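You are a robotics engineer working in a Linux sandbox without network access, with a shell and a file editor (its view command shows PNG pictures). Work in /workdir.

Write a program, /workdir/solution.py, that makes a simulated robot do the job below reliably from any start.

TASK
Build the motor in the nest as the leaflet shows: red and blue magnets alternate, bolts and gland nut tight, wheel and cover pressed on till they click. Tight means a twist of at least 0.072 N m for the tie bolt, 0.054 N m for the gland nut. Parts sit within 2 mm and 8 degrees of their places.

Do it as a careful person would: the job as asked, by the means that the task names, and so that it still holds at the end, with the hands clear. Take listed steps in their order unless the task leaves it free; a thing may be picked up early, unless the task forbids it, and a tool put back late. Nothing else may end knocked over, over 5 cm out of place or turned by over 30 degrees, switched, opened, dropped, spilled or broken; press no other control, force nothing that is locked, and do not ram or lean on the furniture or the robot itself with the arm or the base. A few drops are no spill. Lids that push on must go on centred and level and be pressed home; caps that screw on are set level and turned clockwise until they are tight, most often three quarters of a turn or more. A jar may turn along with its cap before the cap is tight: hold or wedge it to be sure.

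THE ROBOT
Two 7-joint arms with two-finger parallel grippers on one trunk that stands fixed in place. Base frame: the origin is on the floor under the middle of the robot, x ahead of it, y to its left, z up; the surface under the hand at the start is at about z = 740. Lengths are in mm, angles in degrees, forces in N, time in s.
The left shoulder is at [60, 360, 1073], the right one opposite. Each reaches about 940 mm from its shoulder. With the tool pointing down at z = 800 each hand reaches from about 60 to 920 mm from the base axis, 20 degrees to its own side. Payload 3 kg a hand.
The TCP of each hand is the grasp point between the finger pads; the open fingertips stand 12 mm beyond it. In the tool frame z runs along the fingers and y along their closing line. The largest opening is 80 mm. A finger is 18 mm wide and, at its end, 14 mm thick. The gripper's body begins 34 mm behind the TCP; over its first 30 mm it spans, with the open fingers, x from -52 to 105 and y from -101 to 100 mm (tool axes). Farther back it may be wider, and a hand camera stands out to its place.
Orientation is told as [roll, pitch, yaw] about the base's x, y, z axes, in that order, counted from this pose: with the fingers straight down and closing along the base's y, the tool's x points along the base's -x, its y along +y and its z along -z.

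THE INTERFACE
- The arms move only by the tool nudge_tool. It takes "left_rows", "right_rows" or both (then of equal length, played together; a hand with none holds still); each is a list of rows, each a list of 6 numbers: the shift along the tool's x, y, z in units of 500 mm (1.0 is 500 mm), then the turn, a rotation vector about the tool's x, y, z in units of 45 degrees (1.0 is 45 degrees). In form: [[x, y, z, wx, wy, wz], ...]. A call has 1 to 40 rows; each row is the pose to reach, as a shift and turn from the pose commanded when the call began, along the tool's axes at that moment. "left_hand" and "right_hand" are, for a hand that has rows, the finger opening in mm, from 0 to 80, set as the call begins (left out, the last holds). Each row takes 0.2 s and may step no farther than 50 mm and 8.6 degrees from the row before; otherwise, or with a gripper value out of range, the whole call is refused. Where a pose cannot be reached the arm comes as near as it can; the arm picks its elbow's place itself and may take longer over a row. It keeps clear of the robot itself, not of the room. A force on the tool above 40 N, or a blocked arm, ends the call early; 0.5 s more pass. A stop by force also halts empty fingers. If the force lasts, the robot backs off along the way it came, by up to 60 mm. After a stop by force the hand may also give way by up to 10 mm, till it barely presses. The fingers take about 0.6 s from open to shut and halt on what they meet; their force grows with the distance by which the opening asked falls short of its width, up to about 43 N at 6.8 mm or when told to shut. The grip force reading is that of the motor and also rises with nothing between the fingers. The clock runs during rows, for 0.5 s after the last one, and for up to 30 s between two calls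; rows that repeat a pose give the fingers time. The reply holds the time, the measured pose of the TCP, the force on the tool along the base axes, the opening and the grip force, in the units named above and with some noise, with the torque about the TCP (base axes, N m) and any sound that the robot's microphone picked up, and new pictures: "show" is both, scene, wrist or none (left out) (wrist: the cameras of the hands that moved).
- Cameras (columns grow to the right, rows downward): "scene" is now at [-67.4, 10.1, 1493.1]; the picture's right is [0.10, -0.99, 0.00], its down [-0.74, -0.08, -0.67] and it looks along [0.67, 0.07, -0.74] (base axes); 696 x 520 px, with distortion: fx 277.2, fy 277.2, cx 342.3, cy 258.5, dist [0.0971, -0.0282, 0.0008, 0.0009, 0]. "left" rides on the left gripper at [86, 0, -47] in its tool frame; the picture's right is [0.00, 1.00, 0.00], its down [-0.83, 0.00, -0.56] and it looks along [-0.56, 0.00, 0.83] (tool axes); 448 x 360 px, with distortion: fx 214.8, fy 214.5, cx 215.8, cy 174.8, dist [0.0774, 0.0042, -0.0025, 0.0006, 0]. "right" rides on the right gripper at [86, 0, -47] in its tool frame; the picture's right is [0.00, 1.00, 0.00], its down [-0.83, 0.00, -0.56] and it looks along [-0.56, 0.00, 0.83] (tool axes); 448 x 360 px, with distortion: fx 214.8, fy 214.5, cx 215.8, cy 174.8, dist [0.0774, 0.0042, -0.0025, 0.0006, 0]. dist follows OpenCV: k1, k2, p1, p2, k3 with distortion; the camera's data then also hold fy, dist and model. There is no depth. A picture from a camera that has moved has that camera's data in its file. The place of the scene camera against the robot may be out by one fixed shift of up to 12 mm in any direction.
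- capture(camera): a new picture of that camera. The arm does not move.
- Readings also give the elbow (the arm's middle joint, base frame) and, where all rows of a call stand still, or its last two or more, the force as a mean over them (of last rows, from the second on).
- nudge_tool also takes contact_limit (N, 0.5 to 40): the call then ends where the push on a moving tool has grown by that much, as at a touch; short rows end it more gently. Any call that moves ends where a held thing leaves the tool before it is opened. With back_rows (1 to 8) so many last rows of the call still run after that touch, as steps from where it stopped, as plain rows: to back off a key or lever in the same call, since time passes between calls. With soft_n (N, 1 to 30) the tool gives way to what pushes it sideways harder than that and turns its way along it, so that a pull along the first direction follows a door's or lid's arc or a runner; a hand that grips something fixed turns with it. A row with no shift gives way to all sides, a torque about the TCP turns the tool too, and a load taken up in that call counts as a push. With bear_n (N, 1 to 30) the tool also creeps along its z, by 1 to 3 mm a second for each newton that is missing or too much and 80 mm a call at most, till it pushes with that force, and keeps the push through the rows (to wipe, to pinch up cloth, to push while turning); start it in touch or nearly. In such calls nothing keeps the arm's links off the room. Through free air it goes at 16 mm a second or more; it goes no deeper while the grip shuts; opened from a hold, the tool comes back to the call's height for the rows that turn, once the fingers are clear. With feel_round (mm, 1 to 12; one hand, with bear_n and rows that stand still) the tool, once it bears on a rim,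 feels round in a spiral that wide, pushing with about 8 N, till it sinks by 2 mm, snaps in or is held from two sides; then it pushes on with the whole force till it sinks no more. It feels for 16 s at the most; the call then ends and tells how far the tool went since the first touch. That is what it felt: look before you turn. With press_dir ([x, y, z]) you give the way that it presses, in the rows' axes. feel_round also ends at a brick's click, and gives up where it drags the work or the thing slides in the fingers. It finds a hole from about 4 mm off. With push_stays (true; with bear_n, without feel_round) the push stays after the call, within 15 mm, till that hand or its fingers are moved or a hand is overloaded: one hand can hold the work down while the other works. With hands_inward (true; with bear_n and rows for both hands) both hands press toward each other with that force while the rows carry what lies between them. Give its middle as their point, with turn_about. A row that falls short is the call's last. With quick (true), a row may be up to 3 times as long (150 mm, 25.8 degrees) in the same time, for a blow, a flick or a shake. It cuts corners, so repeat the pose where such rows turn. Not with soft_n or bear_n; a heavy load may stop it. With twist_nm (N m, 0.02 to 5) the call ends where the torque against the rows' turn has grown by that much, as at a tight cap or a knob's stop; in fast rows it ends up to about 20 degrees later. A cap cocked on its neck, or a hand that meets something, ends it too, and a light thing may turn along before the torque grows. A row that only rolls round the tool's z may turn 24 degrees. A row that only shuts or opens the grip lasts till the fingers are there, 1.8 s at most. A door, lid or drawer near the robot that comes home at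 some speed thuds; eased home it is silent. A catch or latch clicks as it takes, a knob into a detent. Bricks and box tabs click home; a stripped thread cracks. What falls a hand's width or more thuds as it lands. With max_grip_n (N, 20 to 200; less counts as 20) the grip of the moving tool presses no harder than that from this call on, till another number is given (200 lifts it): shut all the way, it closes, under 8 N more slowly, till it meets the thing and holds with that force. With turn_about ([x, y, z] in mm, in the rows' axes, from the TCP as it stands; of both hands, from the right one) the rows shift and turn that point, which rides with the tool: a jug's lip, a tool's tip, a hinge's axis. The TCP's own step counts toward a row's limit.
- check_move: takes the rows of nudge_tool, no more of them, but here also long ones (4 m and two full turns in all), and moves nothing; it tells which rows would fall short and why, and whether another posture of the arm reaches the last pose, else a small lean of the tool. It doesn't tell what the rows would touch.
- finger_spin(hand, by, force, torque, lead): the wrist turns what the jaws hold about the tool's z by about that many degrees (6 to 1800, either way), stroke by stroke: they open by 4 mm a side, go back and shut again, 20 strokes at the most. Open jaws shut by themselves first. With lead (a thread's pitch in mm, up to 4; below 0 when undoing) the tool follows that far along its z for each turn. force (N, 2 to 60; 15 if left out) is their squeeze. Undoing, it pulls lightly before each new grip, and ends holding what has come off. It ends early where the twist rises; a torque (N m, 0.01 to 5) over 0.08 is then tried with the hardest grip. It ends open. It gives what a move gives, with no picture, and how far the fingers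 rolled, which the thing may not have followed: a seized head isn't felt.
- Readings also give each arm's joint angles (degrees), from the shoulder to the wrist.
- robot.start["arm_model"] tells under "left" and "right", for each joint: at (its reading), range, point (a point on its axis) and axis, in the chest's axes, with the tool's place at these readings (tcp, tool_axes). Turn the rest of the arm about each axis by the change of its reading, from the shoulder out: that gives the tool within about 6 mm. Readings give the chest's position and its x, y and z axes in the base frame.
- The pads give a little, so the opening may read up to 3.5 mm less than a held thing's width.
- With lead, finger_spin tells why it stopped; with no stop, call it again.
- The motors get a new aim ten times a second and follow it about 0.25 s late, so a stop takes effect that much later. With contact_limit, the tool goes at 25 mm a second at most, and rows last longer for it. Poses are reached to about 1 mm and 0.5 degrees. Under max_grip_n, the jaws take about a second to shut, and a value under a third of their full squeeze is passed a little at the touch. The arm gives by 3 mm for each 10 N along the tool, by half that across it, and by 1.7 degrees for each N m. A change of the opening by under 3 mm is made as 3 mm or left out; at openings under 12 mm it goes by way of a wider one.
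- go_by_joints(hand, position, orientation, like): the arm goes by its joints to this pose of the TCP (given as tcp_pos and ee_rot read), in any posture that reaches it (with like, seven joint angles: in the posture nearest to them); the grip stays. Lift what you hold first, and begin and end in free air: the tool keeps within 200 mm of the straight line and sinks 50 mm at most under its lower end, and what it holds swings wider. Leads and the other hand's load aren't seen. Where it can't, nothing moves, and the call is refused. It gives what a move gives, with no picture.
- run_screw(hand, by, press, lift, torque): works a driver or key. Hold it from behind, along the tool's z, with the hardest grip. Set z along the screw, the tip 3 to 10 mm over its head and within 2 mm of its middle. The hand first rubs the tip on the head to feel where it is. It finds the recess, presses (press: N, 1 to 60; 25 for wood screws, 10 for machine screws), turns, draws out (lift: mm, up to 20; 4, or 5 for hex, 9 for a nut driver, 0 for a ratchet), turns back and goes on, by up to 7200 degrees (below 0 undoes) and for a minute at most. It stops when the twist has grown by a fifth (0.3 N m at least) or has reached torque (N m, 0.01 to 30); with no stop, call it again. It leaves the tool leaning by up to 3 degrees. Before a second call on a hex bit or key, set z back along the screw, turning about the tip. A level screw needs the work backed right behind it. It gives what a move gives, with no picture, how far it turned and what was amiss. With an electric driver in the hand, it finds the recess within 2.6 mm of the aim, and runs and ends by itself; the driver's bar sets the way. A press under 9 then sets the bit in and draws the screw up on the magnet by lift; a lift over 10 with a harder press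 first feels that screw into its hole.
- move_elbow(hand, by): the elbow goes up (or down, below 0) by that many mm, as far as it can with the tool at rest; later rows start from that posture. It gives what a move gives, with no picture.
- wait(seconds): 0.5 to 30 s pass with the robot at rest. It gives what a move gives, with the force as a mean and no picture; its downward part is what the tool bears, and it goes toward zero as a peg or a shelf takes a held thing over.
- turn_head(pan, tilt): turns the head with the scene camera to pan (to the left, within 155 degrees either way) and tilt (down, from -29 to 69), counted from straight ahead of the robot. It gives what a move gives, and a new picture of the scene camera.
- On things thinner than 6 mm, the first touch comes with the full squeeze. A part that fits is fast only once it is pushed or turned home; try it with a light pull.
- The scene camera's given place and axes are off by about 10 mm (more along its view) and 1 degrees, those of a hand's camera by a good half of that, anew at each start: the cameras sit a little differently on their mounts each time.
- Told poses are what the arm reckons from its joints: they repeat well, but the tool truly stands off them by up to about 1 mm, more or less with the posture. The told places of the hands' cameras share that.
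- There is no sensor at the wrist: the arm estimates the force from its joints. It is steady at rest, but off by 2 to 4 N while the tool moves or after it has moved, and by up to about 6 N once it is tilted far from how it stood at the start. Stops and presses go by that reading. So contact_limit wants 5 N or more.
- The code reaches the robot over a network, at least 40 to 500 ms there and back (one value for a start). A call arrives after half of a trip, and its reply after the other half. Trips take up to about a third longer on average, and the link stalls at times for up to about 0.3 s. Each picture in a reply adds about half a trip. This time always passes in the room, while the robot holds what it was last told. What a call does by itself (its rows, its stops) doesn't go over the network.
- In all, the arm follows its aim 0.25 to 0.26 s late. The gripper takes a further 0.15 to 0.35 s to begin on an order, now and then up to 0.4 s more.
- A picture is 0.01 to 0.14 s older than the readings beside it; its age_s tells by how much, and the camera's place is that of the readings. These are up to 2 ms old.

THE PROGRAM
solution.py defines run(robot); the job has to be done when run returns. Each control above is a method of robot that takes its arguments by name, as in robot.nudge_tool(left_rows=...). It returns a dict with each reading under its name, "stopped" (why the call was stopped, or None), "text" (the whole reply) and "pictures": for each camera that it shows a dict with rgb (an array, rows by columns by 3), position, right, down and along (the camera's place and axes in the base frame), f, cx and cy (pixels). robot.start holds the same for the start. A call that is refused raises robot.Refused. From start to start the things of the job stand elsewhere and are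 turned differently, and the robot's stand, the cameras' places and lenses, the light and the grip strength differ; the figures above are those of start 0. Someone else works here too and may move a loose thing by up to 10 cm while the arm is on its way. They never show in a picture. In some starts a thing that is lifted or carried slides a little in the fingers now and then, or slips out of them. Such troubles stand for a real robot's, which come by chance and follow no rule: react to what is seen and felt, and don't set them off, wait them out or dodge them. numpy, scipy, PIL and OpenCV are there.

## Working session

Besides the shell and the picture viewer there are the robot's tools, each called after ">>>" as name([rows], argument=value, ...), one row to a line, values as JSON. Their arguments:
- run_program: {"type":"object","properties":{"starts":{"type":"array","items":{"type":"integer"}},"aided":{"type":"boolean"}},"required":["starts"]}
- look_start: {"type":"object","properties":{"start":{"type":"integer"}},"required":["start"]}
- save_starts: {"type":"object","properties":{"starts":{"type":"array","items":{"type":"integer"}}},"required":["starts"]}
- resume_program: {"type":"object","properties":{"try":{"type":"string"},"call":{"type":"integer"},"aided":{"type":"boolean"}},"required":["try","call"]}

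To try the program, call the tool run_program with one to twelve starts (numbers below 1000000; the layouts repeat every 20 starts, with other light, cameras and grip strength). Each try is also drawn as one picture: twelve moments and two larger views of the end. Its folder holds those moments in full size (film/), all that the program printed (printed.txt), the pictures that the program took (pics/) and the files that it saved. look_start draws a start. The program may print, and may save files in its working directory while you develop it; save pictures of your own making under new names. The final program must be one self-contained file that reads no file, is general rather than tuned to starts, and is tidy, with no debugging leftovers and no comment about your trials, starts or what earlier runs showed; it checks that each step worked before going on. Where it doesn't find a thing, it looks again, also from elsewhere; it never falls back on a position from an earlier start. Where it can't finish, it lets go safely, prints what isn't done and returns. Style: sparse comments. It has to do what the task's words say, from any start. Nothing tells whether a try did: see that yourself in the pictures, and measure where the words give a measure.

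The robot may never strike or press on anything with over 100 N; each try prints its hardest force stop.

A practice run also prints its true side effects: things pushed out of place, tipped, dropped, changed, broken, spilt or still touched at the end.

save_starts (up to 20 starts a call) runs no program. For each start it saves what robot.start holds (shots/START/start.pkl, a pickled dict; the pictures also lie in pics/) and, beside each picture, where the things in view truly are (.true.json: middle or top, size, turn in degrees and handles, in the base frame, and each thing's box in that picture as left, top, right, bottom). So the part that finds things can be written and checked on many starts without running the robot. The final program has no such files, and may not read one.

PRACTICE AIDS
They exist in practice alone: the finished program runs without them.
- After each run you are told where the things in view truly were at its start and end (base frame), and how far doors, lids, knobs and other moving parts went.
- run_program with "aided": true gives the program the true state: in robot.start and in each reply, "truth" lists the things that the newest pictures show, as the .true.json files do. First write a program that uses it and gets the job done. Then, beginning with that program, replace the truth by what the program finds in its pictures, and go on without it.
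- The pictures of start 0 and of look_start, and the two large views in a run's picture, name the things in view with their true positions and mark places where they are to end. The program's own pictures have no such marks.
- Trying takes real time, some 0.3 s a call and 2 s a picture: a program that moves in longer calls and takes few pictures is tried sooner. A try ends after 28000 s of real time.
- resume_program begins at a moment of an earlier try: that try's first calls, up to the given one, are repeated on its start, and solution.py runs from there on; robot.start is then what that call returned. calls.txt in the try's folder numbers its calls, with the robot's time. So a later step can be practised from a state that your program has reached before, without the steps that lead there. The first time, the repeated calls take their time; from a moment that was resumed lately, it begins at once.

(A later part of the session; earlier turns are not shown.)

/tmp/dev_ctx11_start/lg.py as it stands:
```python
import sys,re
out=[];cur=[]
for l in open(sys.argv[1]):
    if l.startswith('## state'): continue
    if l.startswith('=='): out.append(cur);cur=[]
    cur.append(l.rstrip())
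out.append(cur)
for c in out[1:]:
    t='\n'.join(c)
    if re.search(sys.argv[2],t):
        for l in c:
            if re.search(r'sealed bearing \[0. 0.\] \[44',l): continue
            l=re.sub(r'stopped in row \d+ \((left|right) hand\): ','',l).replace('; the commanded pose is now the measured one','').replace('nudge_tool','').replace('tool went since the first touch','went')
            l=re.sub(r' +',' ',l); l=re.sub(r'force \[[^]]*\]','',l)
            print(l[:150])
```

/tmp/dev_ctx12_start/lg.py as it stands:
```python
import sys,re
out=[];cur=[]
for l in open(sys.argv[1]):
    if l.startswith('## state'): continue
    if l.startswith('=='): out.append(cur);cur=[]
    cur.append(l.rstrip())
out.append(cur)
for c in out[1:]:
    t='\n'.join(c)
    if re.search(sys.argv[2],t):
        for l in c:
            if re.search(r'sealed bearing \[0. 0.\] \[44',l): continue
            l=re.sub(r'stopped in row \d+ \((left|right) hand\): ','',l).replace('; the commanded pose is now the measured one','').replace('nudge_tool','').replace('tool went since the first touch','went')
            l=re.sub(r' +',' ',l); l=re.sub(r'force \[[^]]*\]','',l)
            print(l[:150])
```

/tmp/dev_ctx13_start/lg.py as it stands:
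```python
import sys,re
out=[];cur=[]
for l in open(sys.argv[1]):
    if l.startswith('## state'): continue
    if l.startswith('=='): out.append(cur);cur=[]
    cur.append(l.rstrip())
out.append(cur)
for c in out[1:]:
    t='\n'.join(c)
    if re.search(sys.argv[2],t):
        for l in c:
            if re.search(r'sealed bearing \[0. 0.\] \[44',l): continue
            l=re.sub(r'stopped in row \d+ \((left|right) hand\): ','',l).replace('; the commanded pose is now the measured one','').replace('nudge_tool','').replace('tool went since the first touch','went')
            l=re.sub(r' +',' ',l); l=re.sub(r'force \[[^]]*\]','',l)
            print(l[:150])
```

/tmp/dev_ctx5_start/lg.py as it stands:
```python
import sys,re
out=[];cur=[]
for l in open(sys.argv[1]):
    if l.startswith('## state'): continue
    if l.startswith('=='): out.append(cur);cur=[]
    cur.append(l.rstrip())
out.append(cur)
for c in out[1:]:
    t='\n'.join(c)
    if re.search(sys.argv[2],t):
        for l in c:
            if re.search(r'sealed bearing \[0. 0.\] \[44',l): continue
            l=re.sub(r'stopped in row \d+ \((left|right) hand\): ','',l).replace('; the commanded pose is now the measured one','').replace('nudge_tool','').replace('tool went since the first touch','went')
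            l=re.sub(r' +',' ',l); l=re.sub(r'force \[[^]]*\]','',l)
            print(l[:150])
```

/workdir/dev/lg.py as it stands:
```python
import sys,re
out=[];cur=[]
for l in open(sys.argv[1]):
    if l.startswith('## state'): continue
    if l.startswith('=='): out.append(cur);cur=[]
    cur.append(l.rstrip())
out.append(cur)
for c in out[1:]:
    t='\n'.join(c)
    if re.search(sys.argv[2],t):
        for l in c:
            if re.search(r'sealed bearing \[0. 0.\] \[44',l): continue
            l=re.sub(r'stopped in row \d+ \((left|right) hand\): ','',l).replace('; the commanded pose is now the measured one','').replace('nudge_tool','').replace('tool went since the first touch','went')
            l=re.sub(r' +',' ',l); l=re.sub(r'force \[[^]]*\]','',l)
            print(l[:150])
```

```bash
cd /workdir; for d in 036_start329 036_start331 036_start334 036_start338 037_start343 038_start360 038_start367; do echo "--- $d"; python3 dev/lg.py runs/$d/log.txt '== fit washer' | tail -n +6 | grep -E 'FOUND|gripped|grip|force|left the|slipped|inspect|STROKE|in hand|touch' | cut -c1-140 | head -22; done; python3 dev/lg.py runs/038_start365/log.txt '== fit washer' | tail -n +46 | grep -v STROKE | cut -c1-140
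```

```text
--- 036_start329
 FOUND washer (43.2,314.5,-0.1 y-0.1 t0.1) TRUE[43, 314, 1] z0..2 y-54 t180
 gripped left (-0.5,-0.0,13.1 y-0.0 t179.8) lean 0 cost 14 gap 22.8 j [ 15. 42. -19. 112. 26. 30. -22.]
 in hand v507 0.91 0 [ 0.04 0.12 -0.37 0. -2.08 -0. ] load (0.0,0.5,135.5 y-29.5 t0.3) TRUE[0, 1, 138] z137..138 y-83 t180
 inspect v518 False 0.3 [0.2 0.17 0.46 0. 0. 0. ] | rival 0.36 (2.3,0.6,120.2 y-29.4 t12.0) TRUE[0, 0, 98] z97..99 y-83 t180 | base (0.1,-0.
 FOUND washer (-45.2,10.7,17.6 y0.1 t90.0)
--- 036_start331
 FOUND washer (15.1,253.0,-0.1 y-0.0 t0.1) TRUE[16, 253, 1] z0..2 y154 t180
 FOUND washer (22.5,322.9,-0.0 y-0.0 t0.1) TRUE[24, 323, 1] z0..2 y154 t180
 gripped left (-0.3,-0.1,12.8 y15.0 t179.8) lean 0 cost 13 gap 21.9 j [ 10. 47. -21. 102. 27. 36. -12.]
 in hand v370 0.93 0 [ 0.03 0.1 -0.27 -0.13 -1.72 -0. ] load (0.9,-0.1,136.9 y-26.5 t0.2) TRUE[2, 0, 139] z138..140 y132 t179
 inspect v381 False 0.77 [-0.17 -0.28 -0.18 -0.07 -0.14 -0. ] | rival 0.85 (0.8,0.1,105.0 y-26.5 t7.4) TRUE[2, -1, 106] z105..107 y132 t180 
 gripped left (-0.7,0.0,12.4 y0.0 t175.1) lean 2 cost 17 gap 21.9 j [ 18. 32. 0. 106. 3. 42. -95.]
 in hand v387 0.64 0 [ 0. 0.04 -0.12 -0.07 -0.24 -0. ] load (-0.2,-0.7,135.6 y-20.6 t0.1) TRUE[2, -1, 137] z134..139 y-127 t174
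 [389 ] row 1 (left): touch
 [390 ] row 1 (left): touch
 [391 ] row 1 (left): touch
 inspect v404 True 0.77 [-0.05 0.12 -0.25 -0.19 -0.15 -0. ] | rival 0.81 (0.7,0.1,105.3 y-20.6 t1.8) TRUE[1, -1, 106] z105..107 y-128 t180 |
--- 036_start334
 FOUND washer (84.2,363.1,8.0 y-0.1 t0.1) TRUE[84, 363, 9] z8..10 y-56 t0
 gripped left (-0.4,0.5,12.8 y-50.0 t179.9) lean 0 cost 14 gap 22.1 j [ 8. 44. -9. 104. 11. 33. -58.]
 in hand v343 0.87 0 [ 0.03 0.18 0.17 -0.1 -1.21 -0.01] load (0.0,0.0,136.3 y18.9 t0.2) TRUE[0, 0, 138] z137..139 y-33 t1
 inspect v354 False 0.64 [ 0.16 -0.09 0.53 0.01 0.07 0. ] | rival 0.73 (0.6,-0.1,105.0 y18.5 t8.9) TRUE[1, -1, 106] z105..107 y-33 t0 | base
the washer was not gripped well
the washer was not gripped well
--- 036_start338
 FOUND washer (70.3,349.5,8.1 y-0.1 t0.1) TRUE[70, 349, 9] z8..10 y-76 t0
 gripped left (-0.0,0.0,12.8 y-45.0 t179.9) lean 1 cost 14 gap 22.1 j [ -5. 37. -4. 117. 6. 26. -58.]
 in hand v354 0.72 0 [-0. -0.03 -0.52 -0.08 -0.98 -0. ] load (0.7,-0.0,136.0 y13.4 t0.5) TRUE[2, -1, 137] z136..138 y-70 t1
 inspect v365 True 0.8 [-0.28 0.08 -0.09 0.02 -0.17 0. ] | rival 0.8 (-0.3,0.9,105.0 y13.3 t8.8) TRUE[1, 0, 106] z105..107 y-70 t0 | base (-
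--- 037_start343
 [220 ] row 6 (left): the held thing left the tool
the washer slipped out of the left hand
 FOUND washer (75.0,354.0,8.2 y-0.1 t0.0) TRUE[74, 354, 9] z8..10 y-123 t0
 gripped left (0.2,-0.2,12.2 y-45.0 t179.8) lean 0 cost 13 gap 22.1 j [ 13. 44. -13. 106. 16. 32. -55.]
 in hand v234 0.82 0 [ 0.05 -0.06 1.1 -0.06 0.14 -0. ] load (0.7,1.0,135.0 y0.9 t0.4) TRUE[-1, 2, 137] z136..138 y-114 t1
 [236 ] row 1 (left): touch
 inspect v246 True 0.78 [-0.18 0.02 -0.06 -0.1 -0.05 0. ] | rival 0.82 (0.6,0.8,105.0 y1.1 t7.3) TRUE[0, 0, 106] z105..107 y-115 t0 | base (
--- 038_start360
 FOUND washer (65.2,307.1,8.0 y-0.1 t0.0) TRUE[64, 307, 9] z8..10 y-97 t0
 [346 ] row 1 (left): the force on the tool passed its limit at 40 N (the readings are from after the stop)
 gripped left (-0.4,-0.7,12.7 y60.0 t180.0) lean 0 cost 14 gap 22.7 j [ 17. 47. -26. 105. 33. 36. 31.]
 in hand v347 0.87 0 [ 0.08 0.1 0.72 -0.13 -1.53 -0. ] load (1.3,-0.3,135.4 y-75.0 t0.2) TRUE[0, -1, 136] z135..137 y-172 t0
 [349 ] row 3 (left): touch
 inspect v358 True 0.82 [ 0.26 -0.2 -0.31 -0.33 -0.27 0.01] | rival 0.83 (0.2,0.0,104.3 y-75.2 t5.5) TRUE[-1, 0, 106] z105..107 y-172 t0 | b
--- 038_start367
 FOUND washer (61.1,290.5,8.0 y-0.0 t0.0) TRUE[62, 291, 9] z8..10 y-100 t0
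 gripped left (-0.8,0.0,11.8 y0.0 t180.0) lean 0 cost 13 gap 21.8 j [ 36. 40. -27. 118. 36. 30. -17.]
 [242 ] row 5 (left): the held thing left the tool
the washer slipped out of the left hand
 FOUND washer (52.5,292.1,4.8 y152.5 t24.0) TRUE[53, 293, 6] z-1..13 y-106 t26
 gripped left (-3.5,-0.0,10.6 y0.0 t164.9) lean 9 cost 18 gap 21.8 j [ 31. 37. -18. 125. 43. 13. -27.]
 [257 ] row 10 (left): the held thing left the tool
the washer slipped out of the left hand
 FOUND washer (41.1,198.3,-0.1 y-0.0 t0.0) TRUE[42, 199, 1] z0..2 y158 t180
 STROKE washer (41.1,198.3,-0.1 y-0.0 t0.0) None 1 False
 FOUND washer (0.5,232.5,-0.1 y-0.0 t0.0) TRUE[1, 233, 1] z0..2 y158 t180
 [282 ] row 2 (left): touch
 gripped left (-0.2,0.1,12.7 y-15.0 t179.8) lean 0 cost 13 gap 21.8 j [ 39. 35. -21. 128. 33. 23. -24.]
 in hand v284 0.86 0 [ 0.06 0.13 0.2 -0.2 -1.58 -0. ] load (-0.3,0.1,136.3 y-27.2 t0.5) TRUE[0, 1, 138] z137..139 y136 t179
 inspect v295 True 0.77 [ 0.31 0.2 -0.53 -0.1 0.16 0.01] | rival 0.77 (0.4,1.1,105.2 y-27.5 t8.6) TRUE[1, 1, 106] z105..107 y136 t180 | base
 lowered to 0.5 (99.0,-307.0,5.5 y0.2 t0.3) 
 sunk [-0. -0.3 0.5]
 confirm v345 True 0.79 [-0.99 -0.48 0.17 -0.53 0.32 0.59] (100.4,-307.5,5.2 y0.6 t0.6)
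 confirm v348 True 0.72 [ 0.17 -0.55 0.01 -0.08 0.04 -0.11] (34.5,271.9,0.5 y-0.1 t5.2) TRUE[34, 271, 1] z0..2 y-145 t180
 confirm v349 True 0.56 [ 0.12 0.32 -0.03 -0.05 0.08 0.01] (33.6,271.2,0.5 y-0.1 t5.1) TRUE[34, 271, 1] z0..2 y-145 t180
 confirm v349 True 0.6 [-0.05 -0.18 -0.41 -0.05 -0.01 -0.1 ] (34.4,271.7,0.1 y-0.2 t5.2) TRUE[34, 271, 1] z0..2 y-145 t180
 gripped left (-4.3,-2.5,13.1 y30.0 t175.1) lean 0 cost 18 gap 21.7 j [ 19. 46. -11. 102. 14. 33. 30.]
 [354 ] row 3 (left): the held thing left the tool
the washer slipped out of the left hand
 recognise v360 192 0.72 (31.1,281.2,-0.1 y-0.0 t0.1) TRUE[31, 281, 1] z0..2 y-150 t180
 FOUND washer (31.1,281.2,-0.1 y-0.0 t0.1) TRUE[31, 281, 1] z0..2 y-150 t180
 confirm v363 True 0.6 [ 0.07 -0.22 0.01 0.03 -0.03 0. ] (31.2,281.0,-0.1 y-0.0 t0.1) TRUE[31, 281, 1] z0..2 y-150 t180
 confirm v364 True 0.5 [-0.07 0.33 0.08 -0.09 -0.16 -0. ] (30.1,281.3,-0.0 y-0.0 t0.2) TRUE[31, 281, 1] z0..2 y-150 t180
 confirm v364 True 0.48 [-0.03 -0.02 -0.1 0.06 0.03 0. ] (31.1,281.0,-0.2 y-0.0 t0.0) TRUE[31, 281, 1] z0..2 y-150 t180
 [368 ] row 1 (left): the force on the tool passed its limit at 40 N (the readings are from after the stop)
 gripped left (0.6,-0.2,12.7 y-15.0 t180.0) lean 0 cost 14 gap 23.2 j [ 17. 46. -10. 102. 14. 33. -17.]
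 in hand v369 0.11 0 [ 0.01 -0.01 0.24 0.02 -0.02 -0. ] load (-0.5,0.6,135.5 y-17.0 t0.3)
 ASIDE (-79.3,140.1,-0.3 y-15.2 t0.0)
the washer did not go in
```

```bash
cd /workdir/dev; wc -l v*.py; ls; cat ed.py; cat mk.py
```

```text
   458 v1_geom.py
   129 v2_parts.py
   277 v3_arm.py
   152 v4_bench.py
   366 v5_sight.py
   220 v6_plans.py
   173 v7_hands.py
   300 v8_job.py
  2075 total
base.py
dv.py
e1.py
ed.py
fix16.pkl
h_dev.py
h_log.py
lay.py
layouts.pkl
leaflets.pkl
lg.py
meas.py
mk.py
nests.pkl
old
qcal.py
rc.py
rl.py
sheet.py
survey.pkl
survey2.pkl
t1.py
t2.py
t3.py
t4.py
t5.py
t6.py
t7.py
t8.py
t9.py
tally.py
v1_geom.py
v2_parts.py
v3_arm.py
v4_bench.py
v5_sight.py
v6_plans.py
v7_hands.py
v8_job.py
x.py
x1.py
x2.py
x3.py
x4.py
x5.py
x6.py
x7.py
def sub(f,a,b,n=1):
    s=open(f).read(); assert s.count(a)>=1,(f,a); open(f,'w').write(s.replace(a,b) if n==0 else s.replace(a,b,n))
def cut(f,a,b,new):
    s=open(f).read(); i=s.index(a); j=s.index(b,i+1) if b else len(s); open(f,'w').write(s[:i]+new+s[j:])
import sys,os,glob,pickle,base64
src=''.join(open(f).read() for f in sorted(glob.glob('v[0-9]_*.py')))
if sys.argv[1]!='final':
    src+=open('h_dev.py').read()+open('h_log.py').read()
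    if len(sys.argv)>3:
        d=glob.glob(f'../runs/{sys.argv[2]}*')[0]
        src+=f"\nimport base64\nN0={sys.argv[3]}\nSTATE=pickle.loads(base64.b64decode({base64.b64encode(open(f'{d}/state_{sys.argv[3]}.pkl','rb').read())!r}))\n"
    else: src+="\nN0=0\nSTATE=None\n"
    src+=open(sys.argv[1]).read()
open('../solution.py','w').write(src)
compile(src,'s','exec')
```

```bash
cd /workdir/dev; cat v7_hands.py
```

```text
# ---------------------------------------------------------------- taking things

class Hands(Planner):
    def study(self, arm, part, T):
        """Looks at the part from beside the pose T; false if it has turned out to lie otherwise than was thought."""
        before = part.pose
        self.send_home(self.other(arm))
        view = self.look(arm, self.viewpoint(arm, self.face(part), self.sideways(arm, T), 115, 22, part), 80)
        if not self.confirm(part, [view], 7):
            part.lost = True
            raise Trouble(f"the {part.name} is not where it was")
        if part.home is not None and part.plug and part.oriented:
            self.orient(part, [view])
        moved = untwist(inv(before) @ part.pose)
        return view if np.linalg.norm(moved[:3]) < 3.5 and np.linalg.norm(moved[3:]) < 8 else None

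    def pick(self, part, plan):
        """Looks from the side and from just above, then grips the part; false if the plan has to be made anew."""
        arm, part.pose = plan.arm, plan.pose
        side_view = self.study(arm, part, plan.pose @ plan.grasp)
        if side_view is None:
            return False
        T = part.pose @ plan.grasp
        clear = self.rise(spread([T], fingers(round(plan.opening)).skin(5)), 10, 9)[0]
        view = self.look(arm, arm.drawn_in(shifted(T, z=max(clear, 12)), 0), min(80, plan.opening + 16))
        if not (self.confirm(part, [view], 3, keep=True) and self.confirm(part, [side_view, view], 3)):
            part.lost = True
            raise Trouble(f"the {part.name} is not where it was")
        T = part.pose @ plan.grasp
        way = unit(UP - T[2, 1] * T[:3, 1])
        arm.move(shifted(T, *way * (arm.target[2, 3] - T[2, 3])), gap=plan.opening, rest=3)
        self.close_on(part, part.pose, plan)
        return True

    def close_on(self, part, at, plan):
        arm, hold, T = plan.arm, plan.hold, at @ plan.grasp
        for _ in range(2):
            arm.move(T, contact_limit=10, rest=2)
            if np.linalg.norm((arm.tool - T)[:3, 3]) < 2.5 or np.linalg.norm(arm.force) > 8:
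                break
        if np.linalg.norm((arm.tool - T)[:3, 3]) > 2.5:
            raise Trouble(f"the fingers were stopped short of the {part.name}")
        shallow = (inv(plan.grasp) @ hold.frame)[2, 3] > 9.3
        if shallow and self.rise(spread([T], fingers(round(hold.width)).skin(5)), 0, 2, part)[0] > 0:
            arm.move(shifted(T, z=-2), contact_limit=6, rest=2)
        for deeper in (0, 1.8):
            if deeper:
                arm.move(arm.target @ pose(z=deeper), rest=2)
            off = untwist(inv(T) @ arm.tool)
            arm.grip(0, rest=4)
            gap = arm.gap
            if max(1.0, hold.width - 4) < gap < hold.width + 2.5:
                arm.part, arm.hold, part.pose = part, hold, None
                arm.grasp = arm.taken = plan.grasp @ twist(off * (1, 0, 1, 0, 1, 0))
                return
            arm.grip(hold.girth + 8)
            if not hold.width < gap < hold.girth + 1:
                break
        raise Trouble(f"the {part.name} was not gripped well")

    def let_go(self, arm, at=None):
        part, arm.part = arm.part, None
        part.pose = arm.load if at is None else at
        for _ in range(3):
            if not arm.grip(arm.hold.girth + 7, rest=4):
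                break

    def set_aside(self, arm):
        """Sets the held part down, as flat as the hand can lay it, on a free place that either hand can get at."""
        part, now = arm.part, arm.load
        leans = np.array([pose(pitch=p) @ DOWN for p in np.arange(-44, 44.1, 0.5)])
        lowest, middle = (spread(leans @ inv(arm.grasp), points)[..., 2].min(1) for points in (part.shape.points, [part.shape.middle]))
        tips, body = (spread(leans, points)[..., 2].min(1) for points in (fingers(round(arm.hold.girth + 7)).points, HAND_SKIN))
        spares = np.max([0 * lowest, lowest - tips + 0.5, lowest - body + 5], 0)
        flattest = np.argmin(middle - lowest + 2 * spares)
        level, spare = shifted(leans[flattest], z=-lowest[flattest]) @ inv(arm.grasp), spares[flattest]
        level = shifted(level, *-apply(level, part.shape.middle)[:2])
        spots = lattice(420, 20) + (530, self.nest[1, 3], TABLE)
        spots = spots[(spots[:, 0] > 380) & (spots[:, 0] < 720)]
        room = np.vstack([Shape(Slab(Disc(r), z, z)).skin(20) for r, z in ((min(85, part.shape.radius + 22), 1), (75, 44), (115, 55))])
        spots = spots[self.rise(spots[:, None] + room, 14, 1) <= 0]
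        way = np.linalg.norm(spots - now[:3, 3], axis=1) + np.linalg.norm(spots - self.nest[:3, 3], axis=1)
        places = np.array([pose(*spot, yaw) @ level for spot in spots[np.argsort(way)[:25]] for yaw in range(0, 360, 30)])
        T = pose(z=spare) @ places @ arm.grasp
        cost = (np.repeat(np.sort(way)[:25], 12) / 40 + arm.strain(T) + self.crowding(arm, T)
                + 0.02 * np.abs(arm.swing(T) - arm.swing(arm.tool)))
        cost[self.rise(spread(places, part.shape.skin(8)), 12, -1) > 0] = np.inf
        if not np.isfinite(cost.min()):
            raise Trouble(f"there is no room to set the {part.name} down")
        T = T[cost.argmin()]
        self.travel(arm, shifted(T, z=8), rest=1)
        arm.move(shifted(T, z=-1), contact_limit=7, rest=2)
        self.let_go(arm, places[cost.argmin()])
        unsteady = spare > 4 or abs(wrap(tilt_of(level), 90)) > 4 or part.slender and abs(level[2, 2]) > 0.5
        part.lost = unsteady or not part.oriented

    def hand_over(self, arm):
        """The other hand takes the part over in the air, in a hold from which it can go in; false if it cannot."""
        part, other = arm.part, self.other(arm)
        for (grasp, plan), turn in itertools.product(self.meetings(arm, part, arm.grasp, arm.hold)[:60], (50, -50, 0)):
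            A, B = plan.pose @ grasp, plan.pose @ plan.grasp
            askance, behind = (B @ pose(z=-110, yaw=yaw) for yaw in (turn * part.slender, 0))
            if (np.isfinite(other.strain(askance)) and self.rise(other.body([askance]), 20, 18, part)[0] <= 0
                    and all(a.posture(T) is not None for a, T in ((arm, A), (other, B), (other, behind), (other, askance)))
                    and hand_gap(A, arm.gap, self.route(other, askance, 80), 80).min() > 25):
                break
        else:
            return False
        arm.grasp = arm.taken = grasp
        self.travel(arm, A, rest=2)
        try:
            views = [self.look(other, askance, 80)]
            other.move(behind, gap=plan.opening)
            other.move(B @ pose(z=-35), step=20, rest=3, show=True)
            views.append(other.view())
            arm.grip(None, rest=1)
            seen = self.sight_held(arm, views)
            other.move(seen @ plan.grasp @ pose(z=-25), rest=2)
            self.close_on(part, seen, plan)
        except Trouble:
            self.back_away(other)
            raise
        self.let_go(arm)
        part.pose = None
        self.back_away(arm)
        return True

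    def back_away(self, arm):
        arm.move(arm.target @ pose(z=-40), step=10)
        arm.move(arm.drawn_in(arm.target @ pose(z=-100)))
        self.send_home(arm)

    def sight_held(self, arm, views):
        """The pose of the part in this hand, as the other hand's views show it."""
        shape, hand = arm.part.shape, hand_at(arm.tool, arm.gap)
        turns = [arm.tool @ pose(pitch=a) @ inv(arm.grasp) for a in range(-12, 13, 4)]
        T = scan(views, shape, turns, lattice(5, 1.0, range(-5, 6)), hand)[0][1]
        fits = [settle(views, shape, P, (1.5, 1.5, 1.5, 2, 2, 2), hand) for P in (arm.load, T)]
        fit = fits[fits[1].score > fits[0].score + 0.04]
        return fit.pose if fit.score > 0.25 else arm.load

    def fetch(self, part):
        """Gets the part into a hand that can put it in, and returns that arm."""
        for _ in range(6):
            if part.lost:
                self.find(part)
            if not part.oriented:
                part.oriented = self.orient(part, self.look_round(part.middle, 150, 4, part))
            picks = self.picks(part)
            plan = self.direct_plan(part, picks)
            if plan is None or plan.cost > 14:
                picks = self.picks(part, True)
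                plan = self.direct_plan(part, picks)
            if plan and part.oriented and plan.cost < max(22, picks[0].cost + 6):
                if self.pick(part, plan):
                    return plan.arm
                continue
            if not picks:
                break
            if part.slender or min(map(tilt_of, self.guises(part))) > 25:
                takeovers = {arm: self.takeovers(self.other(arm), part) for arm in self.arms}
                passing = [p for p in picks if takeovers[p.arm]][:300]
                plan = next((p for p in passing if any(pairings(part, p.grasp, p.hold, takeovers[p.arm]))), picks[0])
                if self.pick(part, plan):
                    arm = self.other(plan.arm) if self.hand_over(plan.arm) else plan.arm
                    if part.oriented and arm is not plan.arm:
                        return arm
                    self.set_aside(arm)
            elif self.pick(part, picks[0]):
                self.set_aside(picks[0].arm)
        raise Trouble(f"no hand can get at the {part.name}")
```

```bash
cd /workdir/dev; cat v8_job.py
```

```text
# ---------------------------------------------------------------- the job

def spiral(k, step):
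    return step * np.sqrt(k) * np.array([np.cos(2.4 * k), np.sin(2.4 * k)])


class Job(Hands):
    def holding(self, part):
        return next((arm for arm in self.arms if arm.part is part), None)

    def holder(self, part):
        """The arm that holds the part from above, once it is fetched."""
        driver, arm = self.parts["driver"], self.holding(part)
        if arm and not (arm.hold.placing and lean(arm.grasp) < 45):
            self.set_aside(arm)
        if part is not driver and not self.holding(part):
            self.rake(part)
            self.put_back(driver)
        return self.holding(part) or self.fetch(part)

    def rake(self, part):
        """Where the part lies in a tight spot, pushes it out over the mat with the driver's bit."""
        driver, known = self.parts["driver"], {}
        if part.lost or apply(part.pose, part.shape.points)[:, 2].min() > TABLE + 3 or self.trouble(part, part.pose) < 30:
            return
        if not self.holding(driver) and not any(self.stroke(part, p.arm, p.grasp, known) for p in self.picks(driver)[:1]):
            return
        arm, span = self.holder(driver), 7
        for _ in range(24):
            view = self.look(arm, self.viewpoint(arm, self.face(part), heading(arm.tool), 270, 7, part))
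            self.check_grasp(arm, view)
            view.blockers.append((DRIVER, arm.load))
            part.lost = not self.confirm(part, [view], span, 0.4)
            stroke = None if part.lost else self.stroke(part, arm, arm.grasp, known)
            if stroke is None:
                return
            (T, way), span = stroke, 16
            self.travel(arm, shifted(T, z=part.shape.height + 6), rest=2)
            arm.move(shifted(T, z=-5), step=4, contact_limit=6, rest=2)
            if arm.tool[2, 3] < T[2, 3]:
                T = shifted(T, z=arm.tool[2, 3] - T[2, 3] + 0.8)
                arm.move(shifted(T, *way * (STROKE + 3.5)), contact_limit=9, rest=1)
                part.pose = shifted(part.pose, *way * max(0, (arm.tool - T)[:3, 3] @ way - 5))
                arm.move(shifted(arm.target, *-2.5 * way))

    def lower(self, arm, T, entry):
        """Goes down to T, the part meeting the motor that far over it; returns how far above T the hand was stopped."""
        for _ in range(3):
            before = arm.force[2]
            stopped = arm.move(T, contact_limit=7, rest=2)
            height = arm.tool[2, 3] - T[2, 3]
            if not stopped or height < 1 or arm.force[2] - before > 3 or entry - 5 < height < entry + 1:
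                break
        return height

    def sink(self, arm, T):
        """Takes the part down to T as far as the fingers allow. Where it catches on a rim, it is pushed a little harder,
        then felt in; if that fails too, it is lifted clear and the answer is false."""
        part, drop = arm.part, self.drop(arm.part, [T], arm.hold)[0]
        limit = max(drop + 1.2, part.loose)
        arm.move(shifted(T, z=part.entry + 2), step=12, rest=2)
        height = drop + self.lower(arm, shifted(T, z=drop), part.entry - drop)
        for options in ({}, {"feel_round": 2.5}):
            if height > limit:
                arm.bear(8 if options else 11, 3, **options)
                caught, height = height, arm.tool[2, 3] - T[2, 3]
                if limit < height < caught - 3:
                    height = drop + self.lower(arm, shifted(arm.target, z=drop - height), -9)
        if -3 < height <= limit and apart(arm.tool, T) < 4.5:
            return True
        arm.move(shifted(arm.target, z=max(4, part.entry + 6 - height)), step=6)
        return False

    def insert(self, arm):
        """Brings the held part down into its place, as far as the fingers allow; returns that place."""
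        part, misses = arm.part, 0
        for attempt in range(6):
            (cost, *_), (goal, *_) = self.placements(arm, part, arm.grasp, arm.hold, arm.tool)
            if not np.isfinite(cost):
                break
            before = arm.grasp
            view = self.look(arm, shifted(goal, z=part.entry + (38 if part.shape is MAGNET else 9)) @ arm.grasp)
            if not self.check_grasp(arm, view, attempt > 0) and part.shape is not DRIVER:
                break
            if np.abs(untwist(inv(before) @ arm.grasp)).max() > 3:
                continue
            if part.shape is MAGNET and misses:
                rotor, turn = self.parts["rotor"], inv(self.goal(part)) @ goal
                self.follow(rotor, [view], [(MAGNET, arm.load)])
                goal = self.goal(part) @ turn
            if part.shape is BOLT:
                hole = settle([view], BOLT_HOLE, goal, (0.8, 0.8, 0.03, 0.03, 0.03, 0.03), [(BOLT, arm.load)], windows=(2.5, 2, 1.5))
                goal = hole.pose if hole.score > 0.5 else goal
            if self.sink(arm, shifted(goal, *spiral(misses, 1.0)) @ arm.grasp):
                return goal
            misses += 1
        if not (part.slender and self.hand_over(arm)):
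            self.set_aside(arm)
        raise Trouble(f"the {part.name} did not go in")

    def press(self, arm, part, force):
        """Presses the part down with the fingertips."""
        poses = np.array([pose(*part.pose[:3, 3], yaw) @ DOWN for yaw in heading(arm.tool) + np.arange(0, 360, 30)])
        poses[:, 2, 3] += self.rise(spread(poses, fingers(part.press).skin(3)), 0, 0)
        T = poses[np.argmin(arm.strain(poses) + 0.02 * np.abs(arm.swing(poses) - arm.swing(arm.tool)))]
        arm.move(shifted(arm.target, z=max(0, T[2, 3] + 10 - arm.target[2, 3])), step=8, rest=2)
        arm.move(shifted(T, z=10), gap=part.press, rest=4)
        if arm.gap > part.press + 4:
            arm.grip(arm.gap + 10)
            raise Trouble(f"the fingers did not shut over the {part.name}")
        arm.move(shifted(T, z=-1), step=2, contact_limit=6, rest=2)
        arm.bear(force, 6)
        height = arm.tool[2, 3] - T[2, 3]
        arm.move(shifted(arm.target, z=8), step=4)
        return height

    def inspect(self, arm, part):
        """Looks at the part from two sides and tells whether it sits in its place."""
        point = self.face(part) + UP * 6
        first = self.viewpoint(arm, point, heading(arm.tool), 110, 30, *self.parts.values())
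        views = [self.look(arm, first, 80),
                 self.look(arm, self.viewpoint(arm, point, self.sideways(arm, first), 110, 30, *self.parts.values()))]
        if part.onto:
            self.follow(self.parts[part.onto], views, self.around(point, self.parts[part.onto]))
        if part.shape is MAGNET:
            part.pose, part.lost = self.goal(part), not self.in_slot(part, views)
            return not part.lost
        others = self.around(point, part)
        if part.shape is ROTOR:
            self.follow(part, views, others, 45)
        goal = part.pose
        seated = settle(views, part.shape, goal, (0.7, 0.7, 0.7, 1, 1, 3), others)
        tilts = [goal] + [about(part.middle, 9 * np.r_[way, 0]) @ goal for way in Disc(1).p[::3]]
        T = scan(views, part.shape, [shifted(T, z=z) for T in tilts for z in (4, 12)], lattice(3, 1.5, range(-3, 5)), others)[0][1]
        askew = settle(views, part.shape, T, (1.5, 1.5, 2, 5, 5, 3), others)
        self.verdict = seated, askew
        off = untwist(inv(goal) @ askew.pose)
        sunk = apply(inv(goal) @ askew.pose, part.shape.points)[:, 2].min() < -0.8
        tilted = np.linalg.norm(off[3:5]) > 6 and not (part.slender or sunk)
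        if askew.score > max(0.5, seated.score + 0.08) and askew.count > max(30, 0.8 * seated.count) and (off[2] > 2.5 or tilted):
            part.pose = askew.pose
            return False
        part.lost = seated.score < 0.42
        if part.period:
            part.pose = shifted(seated.pose, z=goal[2, 3] - seated.pose[2, 3])
        if part.plug and not part.lost:
            self.orient(part, views)
        return not part.lost and abs(wrap(yaw_of(inv(goal) @ part.pose))) < 6.5

    def choose_slot(self, magnet):
        """Gives the magnet the next free slot of its colour: blue on the nest's x axis, red on its y axis."""
        views = self.look_round(self.face(magnet), 115, 1, magnet)
        magnet.lost = not self.confirm(magnet, views, 7)
        points = apply(magnet.pose, [(x, 0, z) for x in (-3, 0, 3) for z in range(3, 29, 2)])
        red = self.redness(views, points[unhidden(points, views[0].camera[:3, 3], self.around(points[0], magnet))])
        if magnet.lost or abs(red) < 0.25:
            raise Trouble(f"the {magnet.name} does not show its colour")
        taken = [p.seat[:2, 3] for p in self.parts.values() if p.fitted and p.shape is MAGNET]
        free = [s for s in range(int(red > 0), 4, 2) if not any(np.allclose(SLOTS[s], place) for place in taken)]
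        if not free:
            raise Trouble(f"there is no slot left for the {magnet.name}")
        magnet.seat, magnet.colour = pose(*SLOTS[free[0]], 59, 90 * (free[0] + 1)), np.sign(red)

    def in_place(self, part, high=2.0):
        """Whether the part has already come to its place, or no more than so high over it."""
        if part.lost:
            self.find(part)
        if part.pose is None or part.seat is None:
            return False
        offs = [inv(self.goal(part)) @ P for P in self.guises(part)]
        return any(apart(off, np.eye(4)) < 2.5 and off[2, 3] < high and tilt_of(off) < 6
                   and (not part.period or abs(wrap(yaw_of(off), part.period)) < 6.5) for off in offs)

    def bring(self, part):
        """Gets the part to its place, unless it is there, and returns the arm that is at work there."""
        if not self.in_place(part):
            if part.shape is MAGNET and part.pose is not None:
                self.choose_slot(part)
            arm = self.holder(part)
            clicks, goal = arm.clicks, self.insert(arm)
            if part.shape in (WHEEL, COVER) and arm.clicks == clicks:
                arm.bear(28, 8)
            part.fast = arm.clicks > clicks
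            self.let_go(arm, goal)
            return arm
        arm = min(self.arms, key=lambda a: np.linalg.norm(a.shoulder - part.middle))
        self.send_home(self.other(arm))
        self.travel(arm, pose(*self.face(part) + UP * 70, arm.bearing(part.pose)) @ DOWN)
        part.pose = self.goal(part)
        return arm

    def fit(self, part):
        arm = self.bring(part)
        proud = self.press(arm, part, 10) if part.press is not None else 0
        if not self.inspect(arm, part) or proud > 2.5:
            part.pose = shifted(self.goal(part), z=proud) if proud > 2.5 else part.pose
            raise Trouble(f"the {part.name} does not sit in its place")

    def click_on(self, part):
        arm = self.bring(part)
        clicks = arm.clicks
        proud = 0 if part.fast else self.press(arm, part, 35)
        part.fast |= arm.clicks > clicks
        if not self.inspect(arm, part) or not part.fast:
            part.pose = shifted(self.goal(part), z=max(2.5, proud)) if not (part.fast or part.lost) else part.pose
            raise Trouble(f"the {part.name} has not clicked home")

    def screw_on(self, nut):
        there = self.in_place(nut, nut.loose)
        arm = self.holder(nut)
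        nut.pose, arm.part = self.goal(nut) if there else self.insert(arm), None
        for _ in range(4):
            nut.fast = "torque" in (arm.call("finger_spin", by=1200, force=15, torque=0.08, lead=1.25)["stopped"] or "")
            if nut.fast:
                break
        if not self.inspect(arm, nut) or not nut.fast:
            raise Trouble("the gland nut is not tight")

    def square_up(self, rotor):
        """Turns the rotor so that its slots are square to the nest."""
        for _ in range(2):
            if abs(wrap(yaw_of(inv(self.goal(rotor)) @ rotor.pose), 90)) > 3:
                arm = self.fetch(rotor)
                turn = wrap(yaw_of(inv(self.goal(rotor)) @ arm.load), 90)
                arm.move(about(arm.load[:3, 3], -turn * UP) @ arm.target, rest=2)
                self.let_go(arm)
                self.inspect(arm, rotor)

    def tighten(self, bolt):
        arm, head = self.holder(self.parts["driver"]), apply(bolt.pose, (0, 0, 70))
        for attempt in range(5):
            tip = head + np.r_[spiral(attempt, 2.0), 6]
            self.check_grasp(arm, self.look(arm, shifted(self.driving(arm, arm.grasp, tip), z=12)), attempt > 0)
            arm.move(self.driving(arm, arm.grasp, tip), step=8, rest=2)
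            clicks = arm.clicks
            arm.call("run_screw", by=3600, press=10, lift=4)
            if arm.clicks > clicks:
                bolt.pose = shifted(bolt.pose, z=-3)
                return
        raise Trouble(f"the {bolt.name} is not tight")

    def put_back(self, tool):
        if tool.lost:
            self.find(tool)
        if not self.holding(tool) and np.linalg.norm((tool.pose - self.goal(tool))[:3, 3]) < 8:
            return
        arm = self.holder(tool)
        self.let_go(arm, self.insert(arm))
        views = [self.look(arm, self.viewpoint(arm, self.face(tool), heading(arm.tool), 90, 40, tool), 80)]
        if not self.confirm(tool, views, 4):
            tool.lost = True
            raise Trouble(f"the {tool.name} is not back in its stand")

    def put_away(self, driver):
        """Rakes out the parts that are still to come while the driver is in the hand, and puts it back."""
        for part in self.parts.values():
            if self.holding(driver) and part.home is None and not part.fitted:
                self.rake(part)
        self.put_back(driver)

    def steps(self):
        """The leaflet's steps: what to do, with which part, and the words for it."""
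        parts = list(self.parts.values())
        fits, bolts, (driver, board, wheel, cover, nut) = [(self.fit, p, "fitted") for p in parts[:-5]], parts[-9:-5], parts[-5:]
        square = self.square_up, self.parts["rotor"], "set square"
        return [*fits[:3], square, *fits[3:7], square, *fits[7:],
                *((self.tighten, bolt, "tightened") for bolt in bolts), (self.put_away, driver, "put back"),
                (self.fit, board, "fitted"), (self.click_on, wheel, "pressed on"), (self.click_on, cover, "pressed on"),
                (self.screw_on, nut, "screwed on")]

    def persist(self, step, *arguments, tries=8):
        for _ in range(tries):
            try:
                step(*arguments)
                return True
            except (Trouble, self.robot.Refused) as trouble:
                print(trouble)
        return False

    def withdraw(self):
        for arm in self.arms:
            if arm.part is self.parts["driver"]:
                self.persist(self.put_back, arm.part, tries=1)
            if arm.part and not self.persist(self.set_aside, arm, tries=3):
                arm.move(shifted(arm.target, z=TABLE - arm.target[2, 3]), contact_limit=7)
                self.let_go(arm)
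            self.send_home(arm)


def run(robot):
    job = Job(robot)
    steps = job.steps()
    if job.persist(job.survey, tries=2):
        while steps and job.persist(*steps[0][:2]):
            steps.pop(0)[1].fitted = True
    if job.nest is not None:
        job.persist(job.withdraw, tries=3)
    print("not done: " + ", ".join(f"{part.name} {done}" for _, part, done in steps) if steps else "the motor is built")
```

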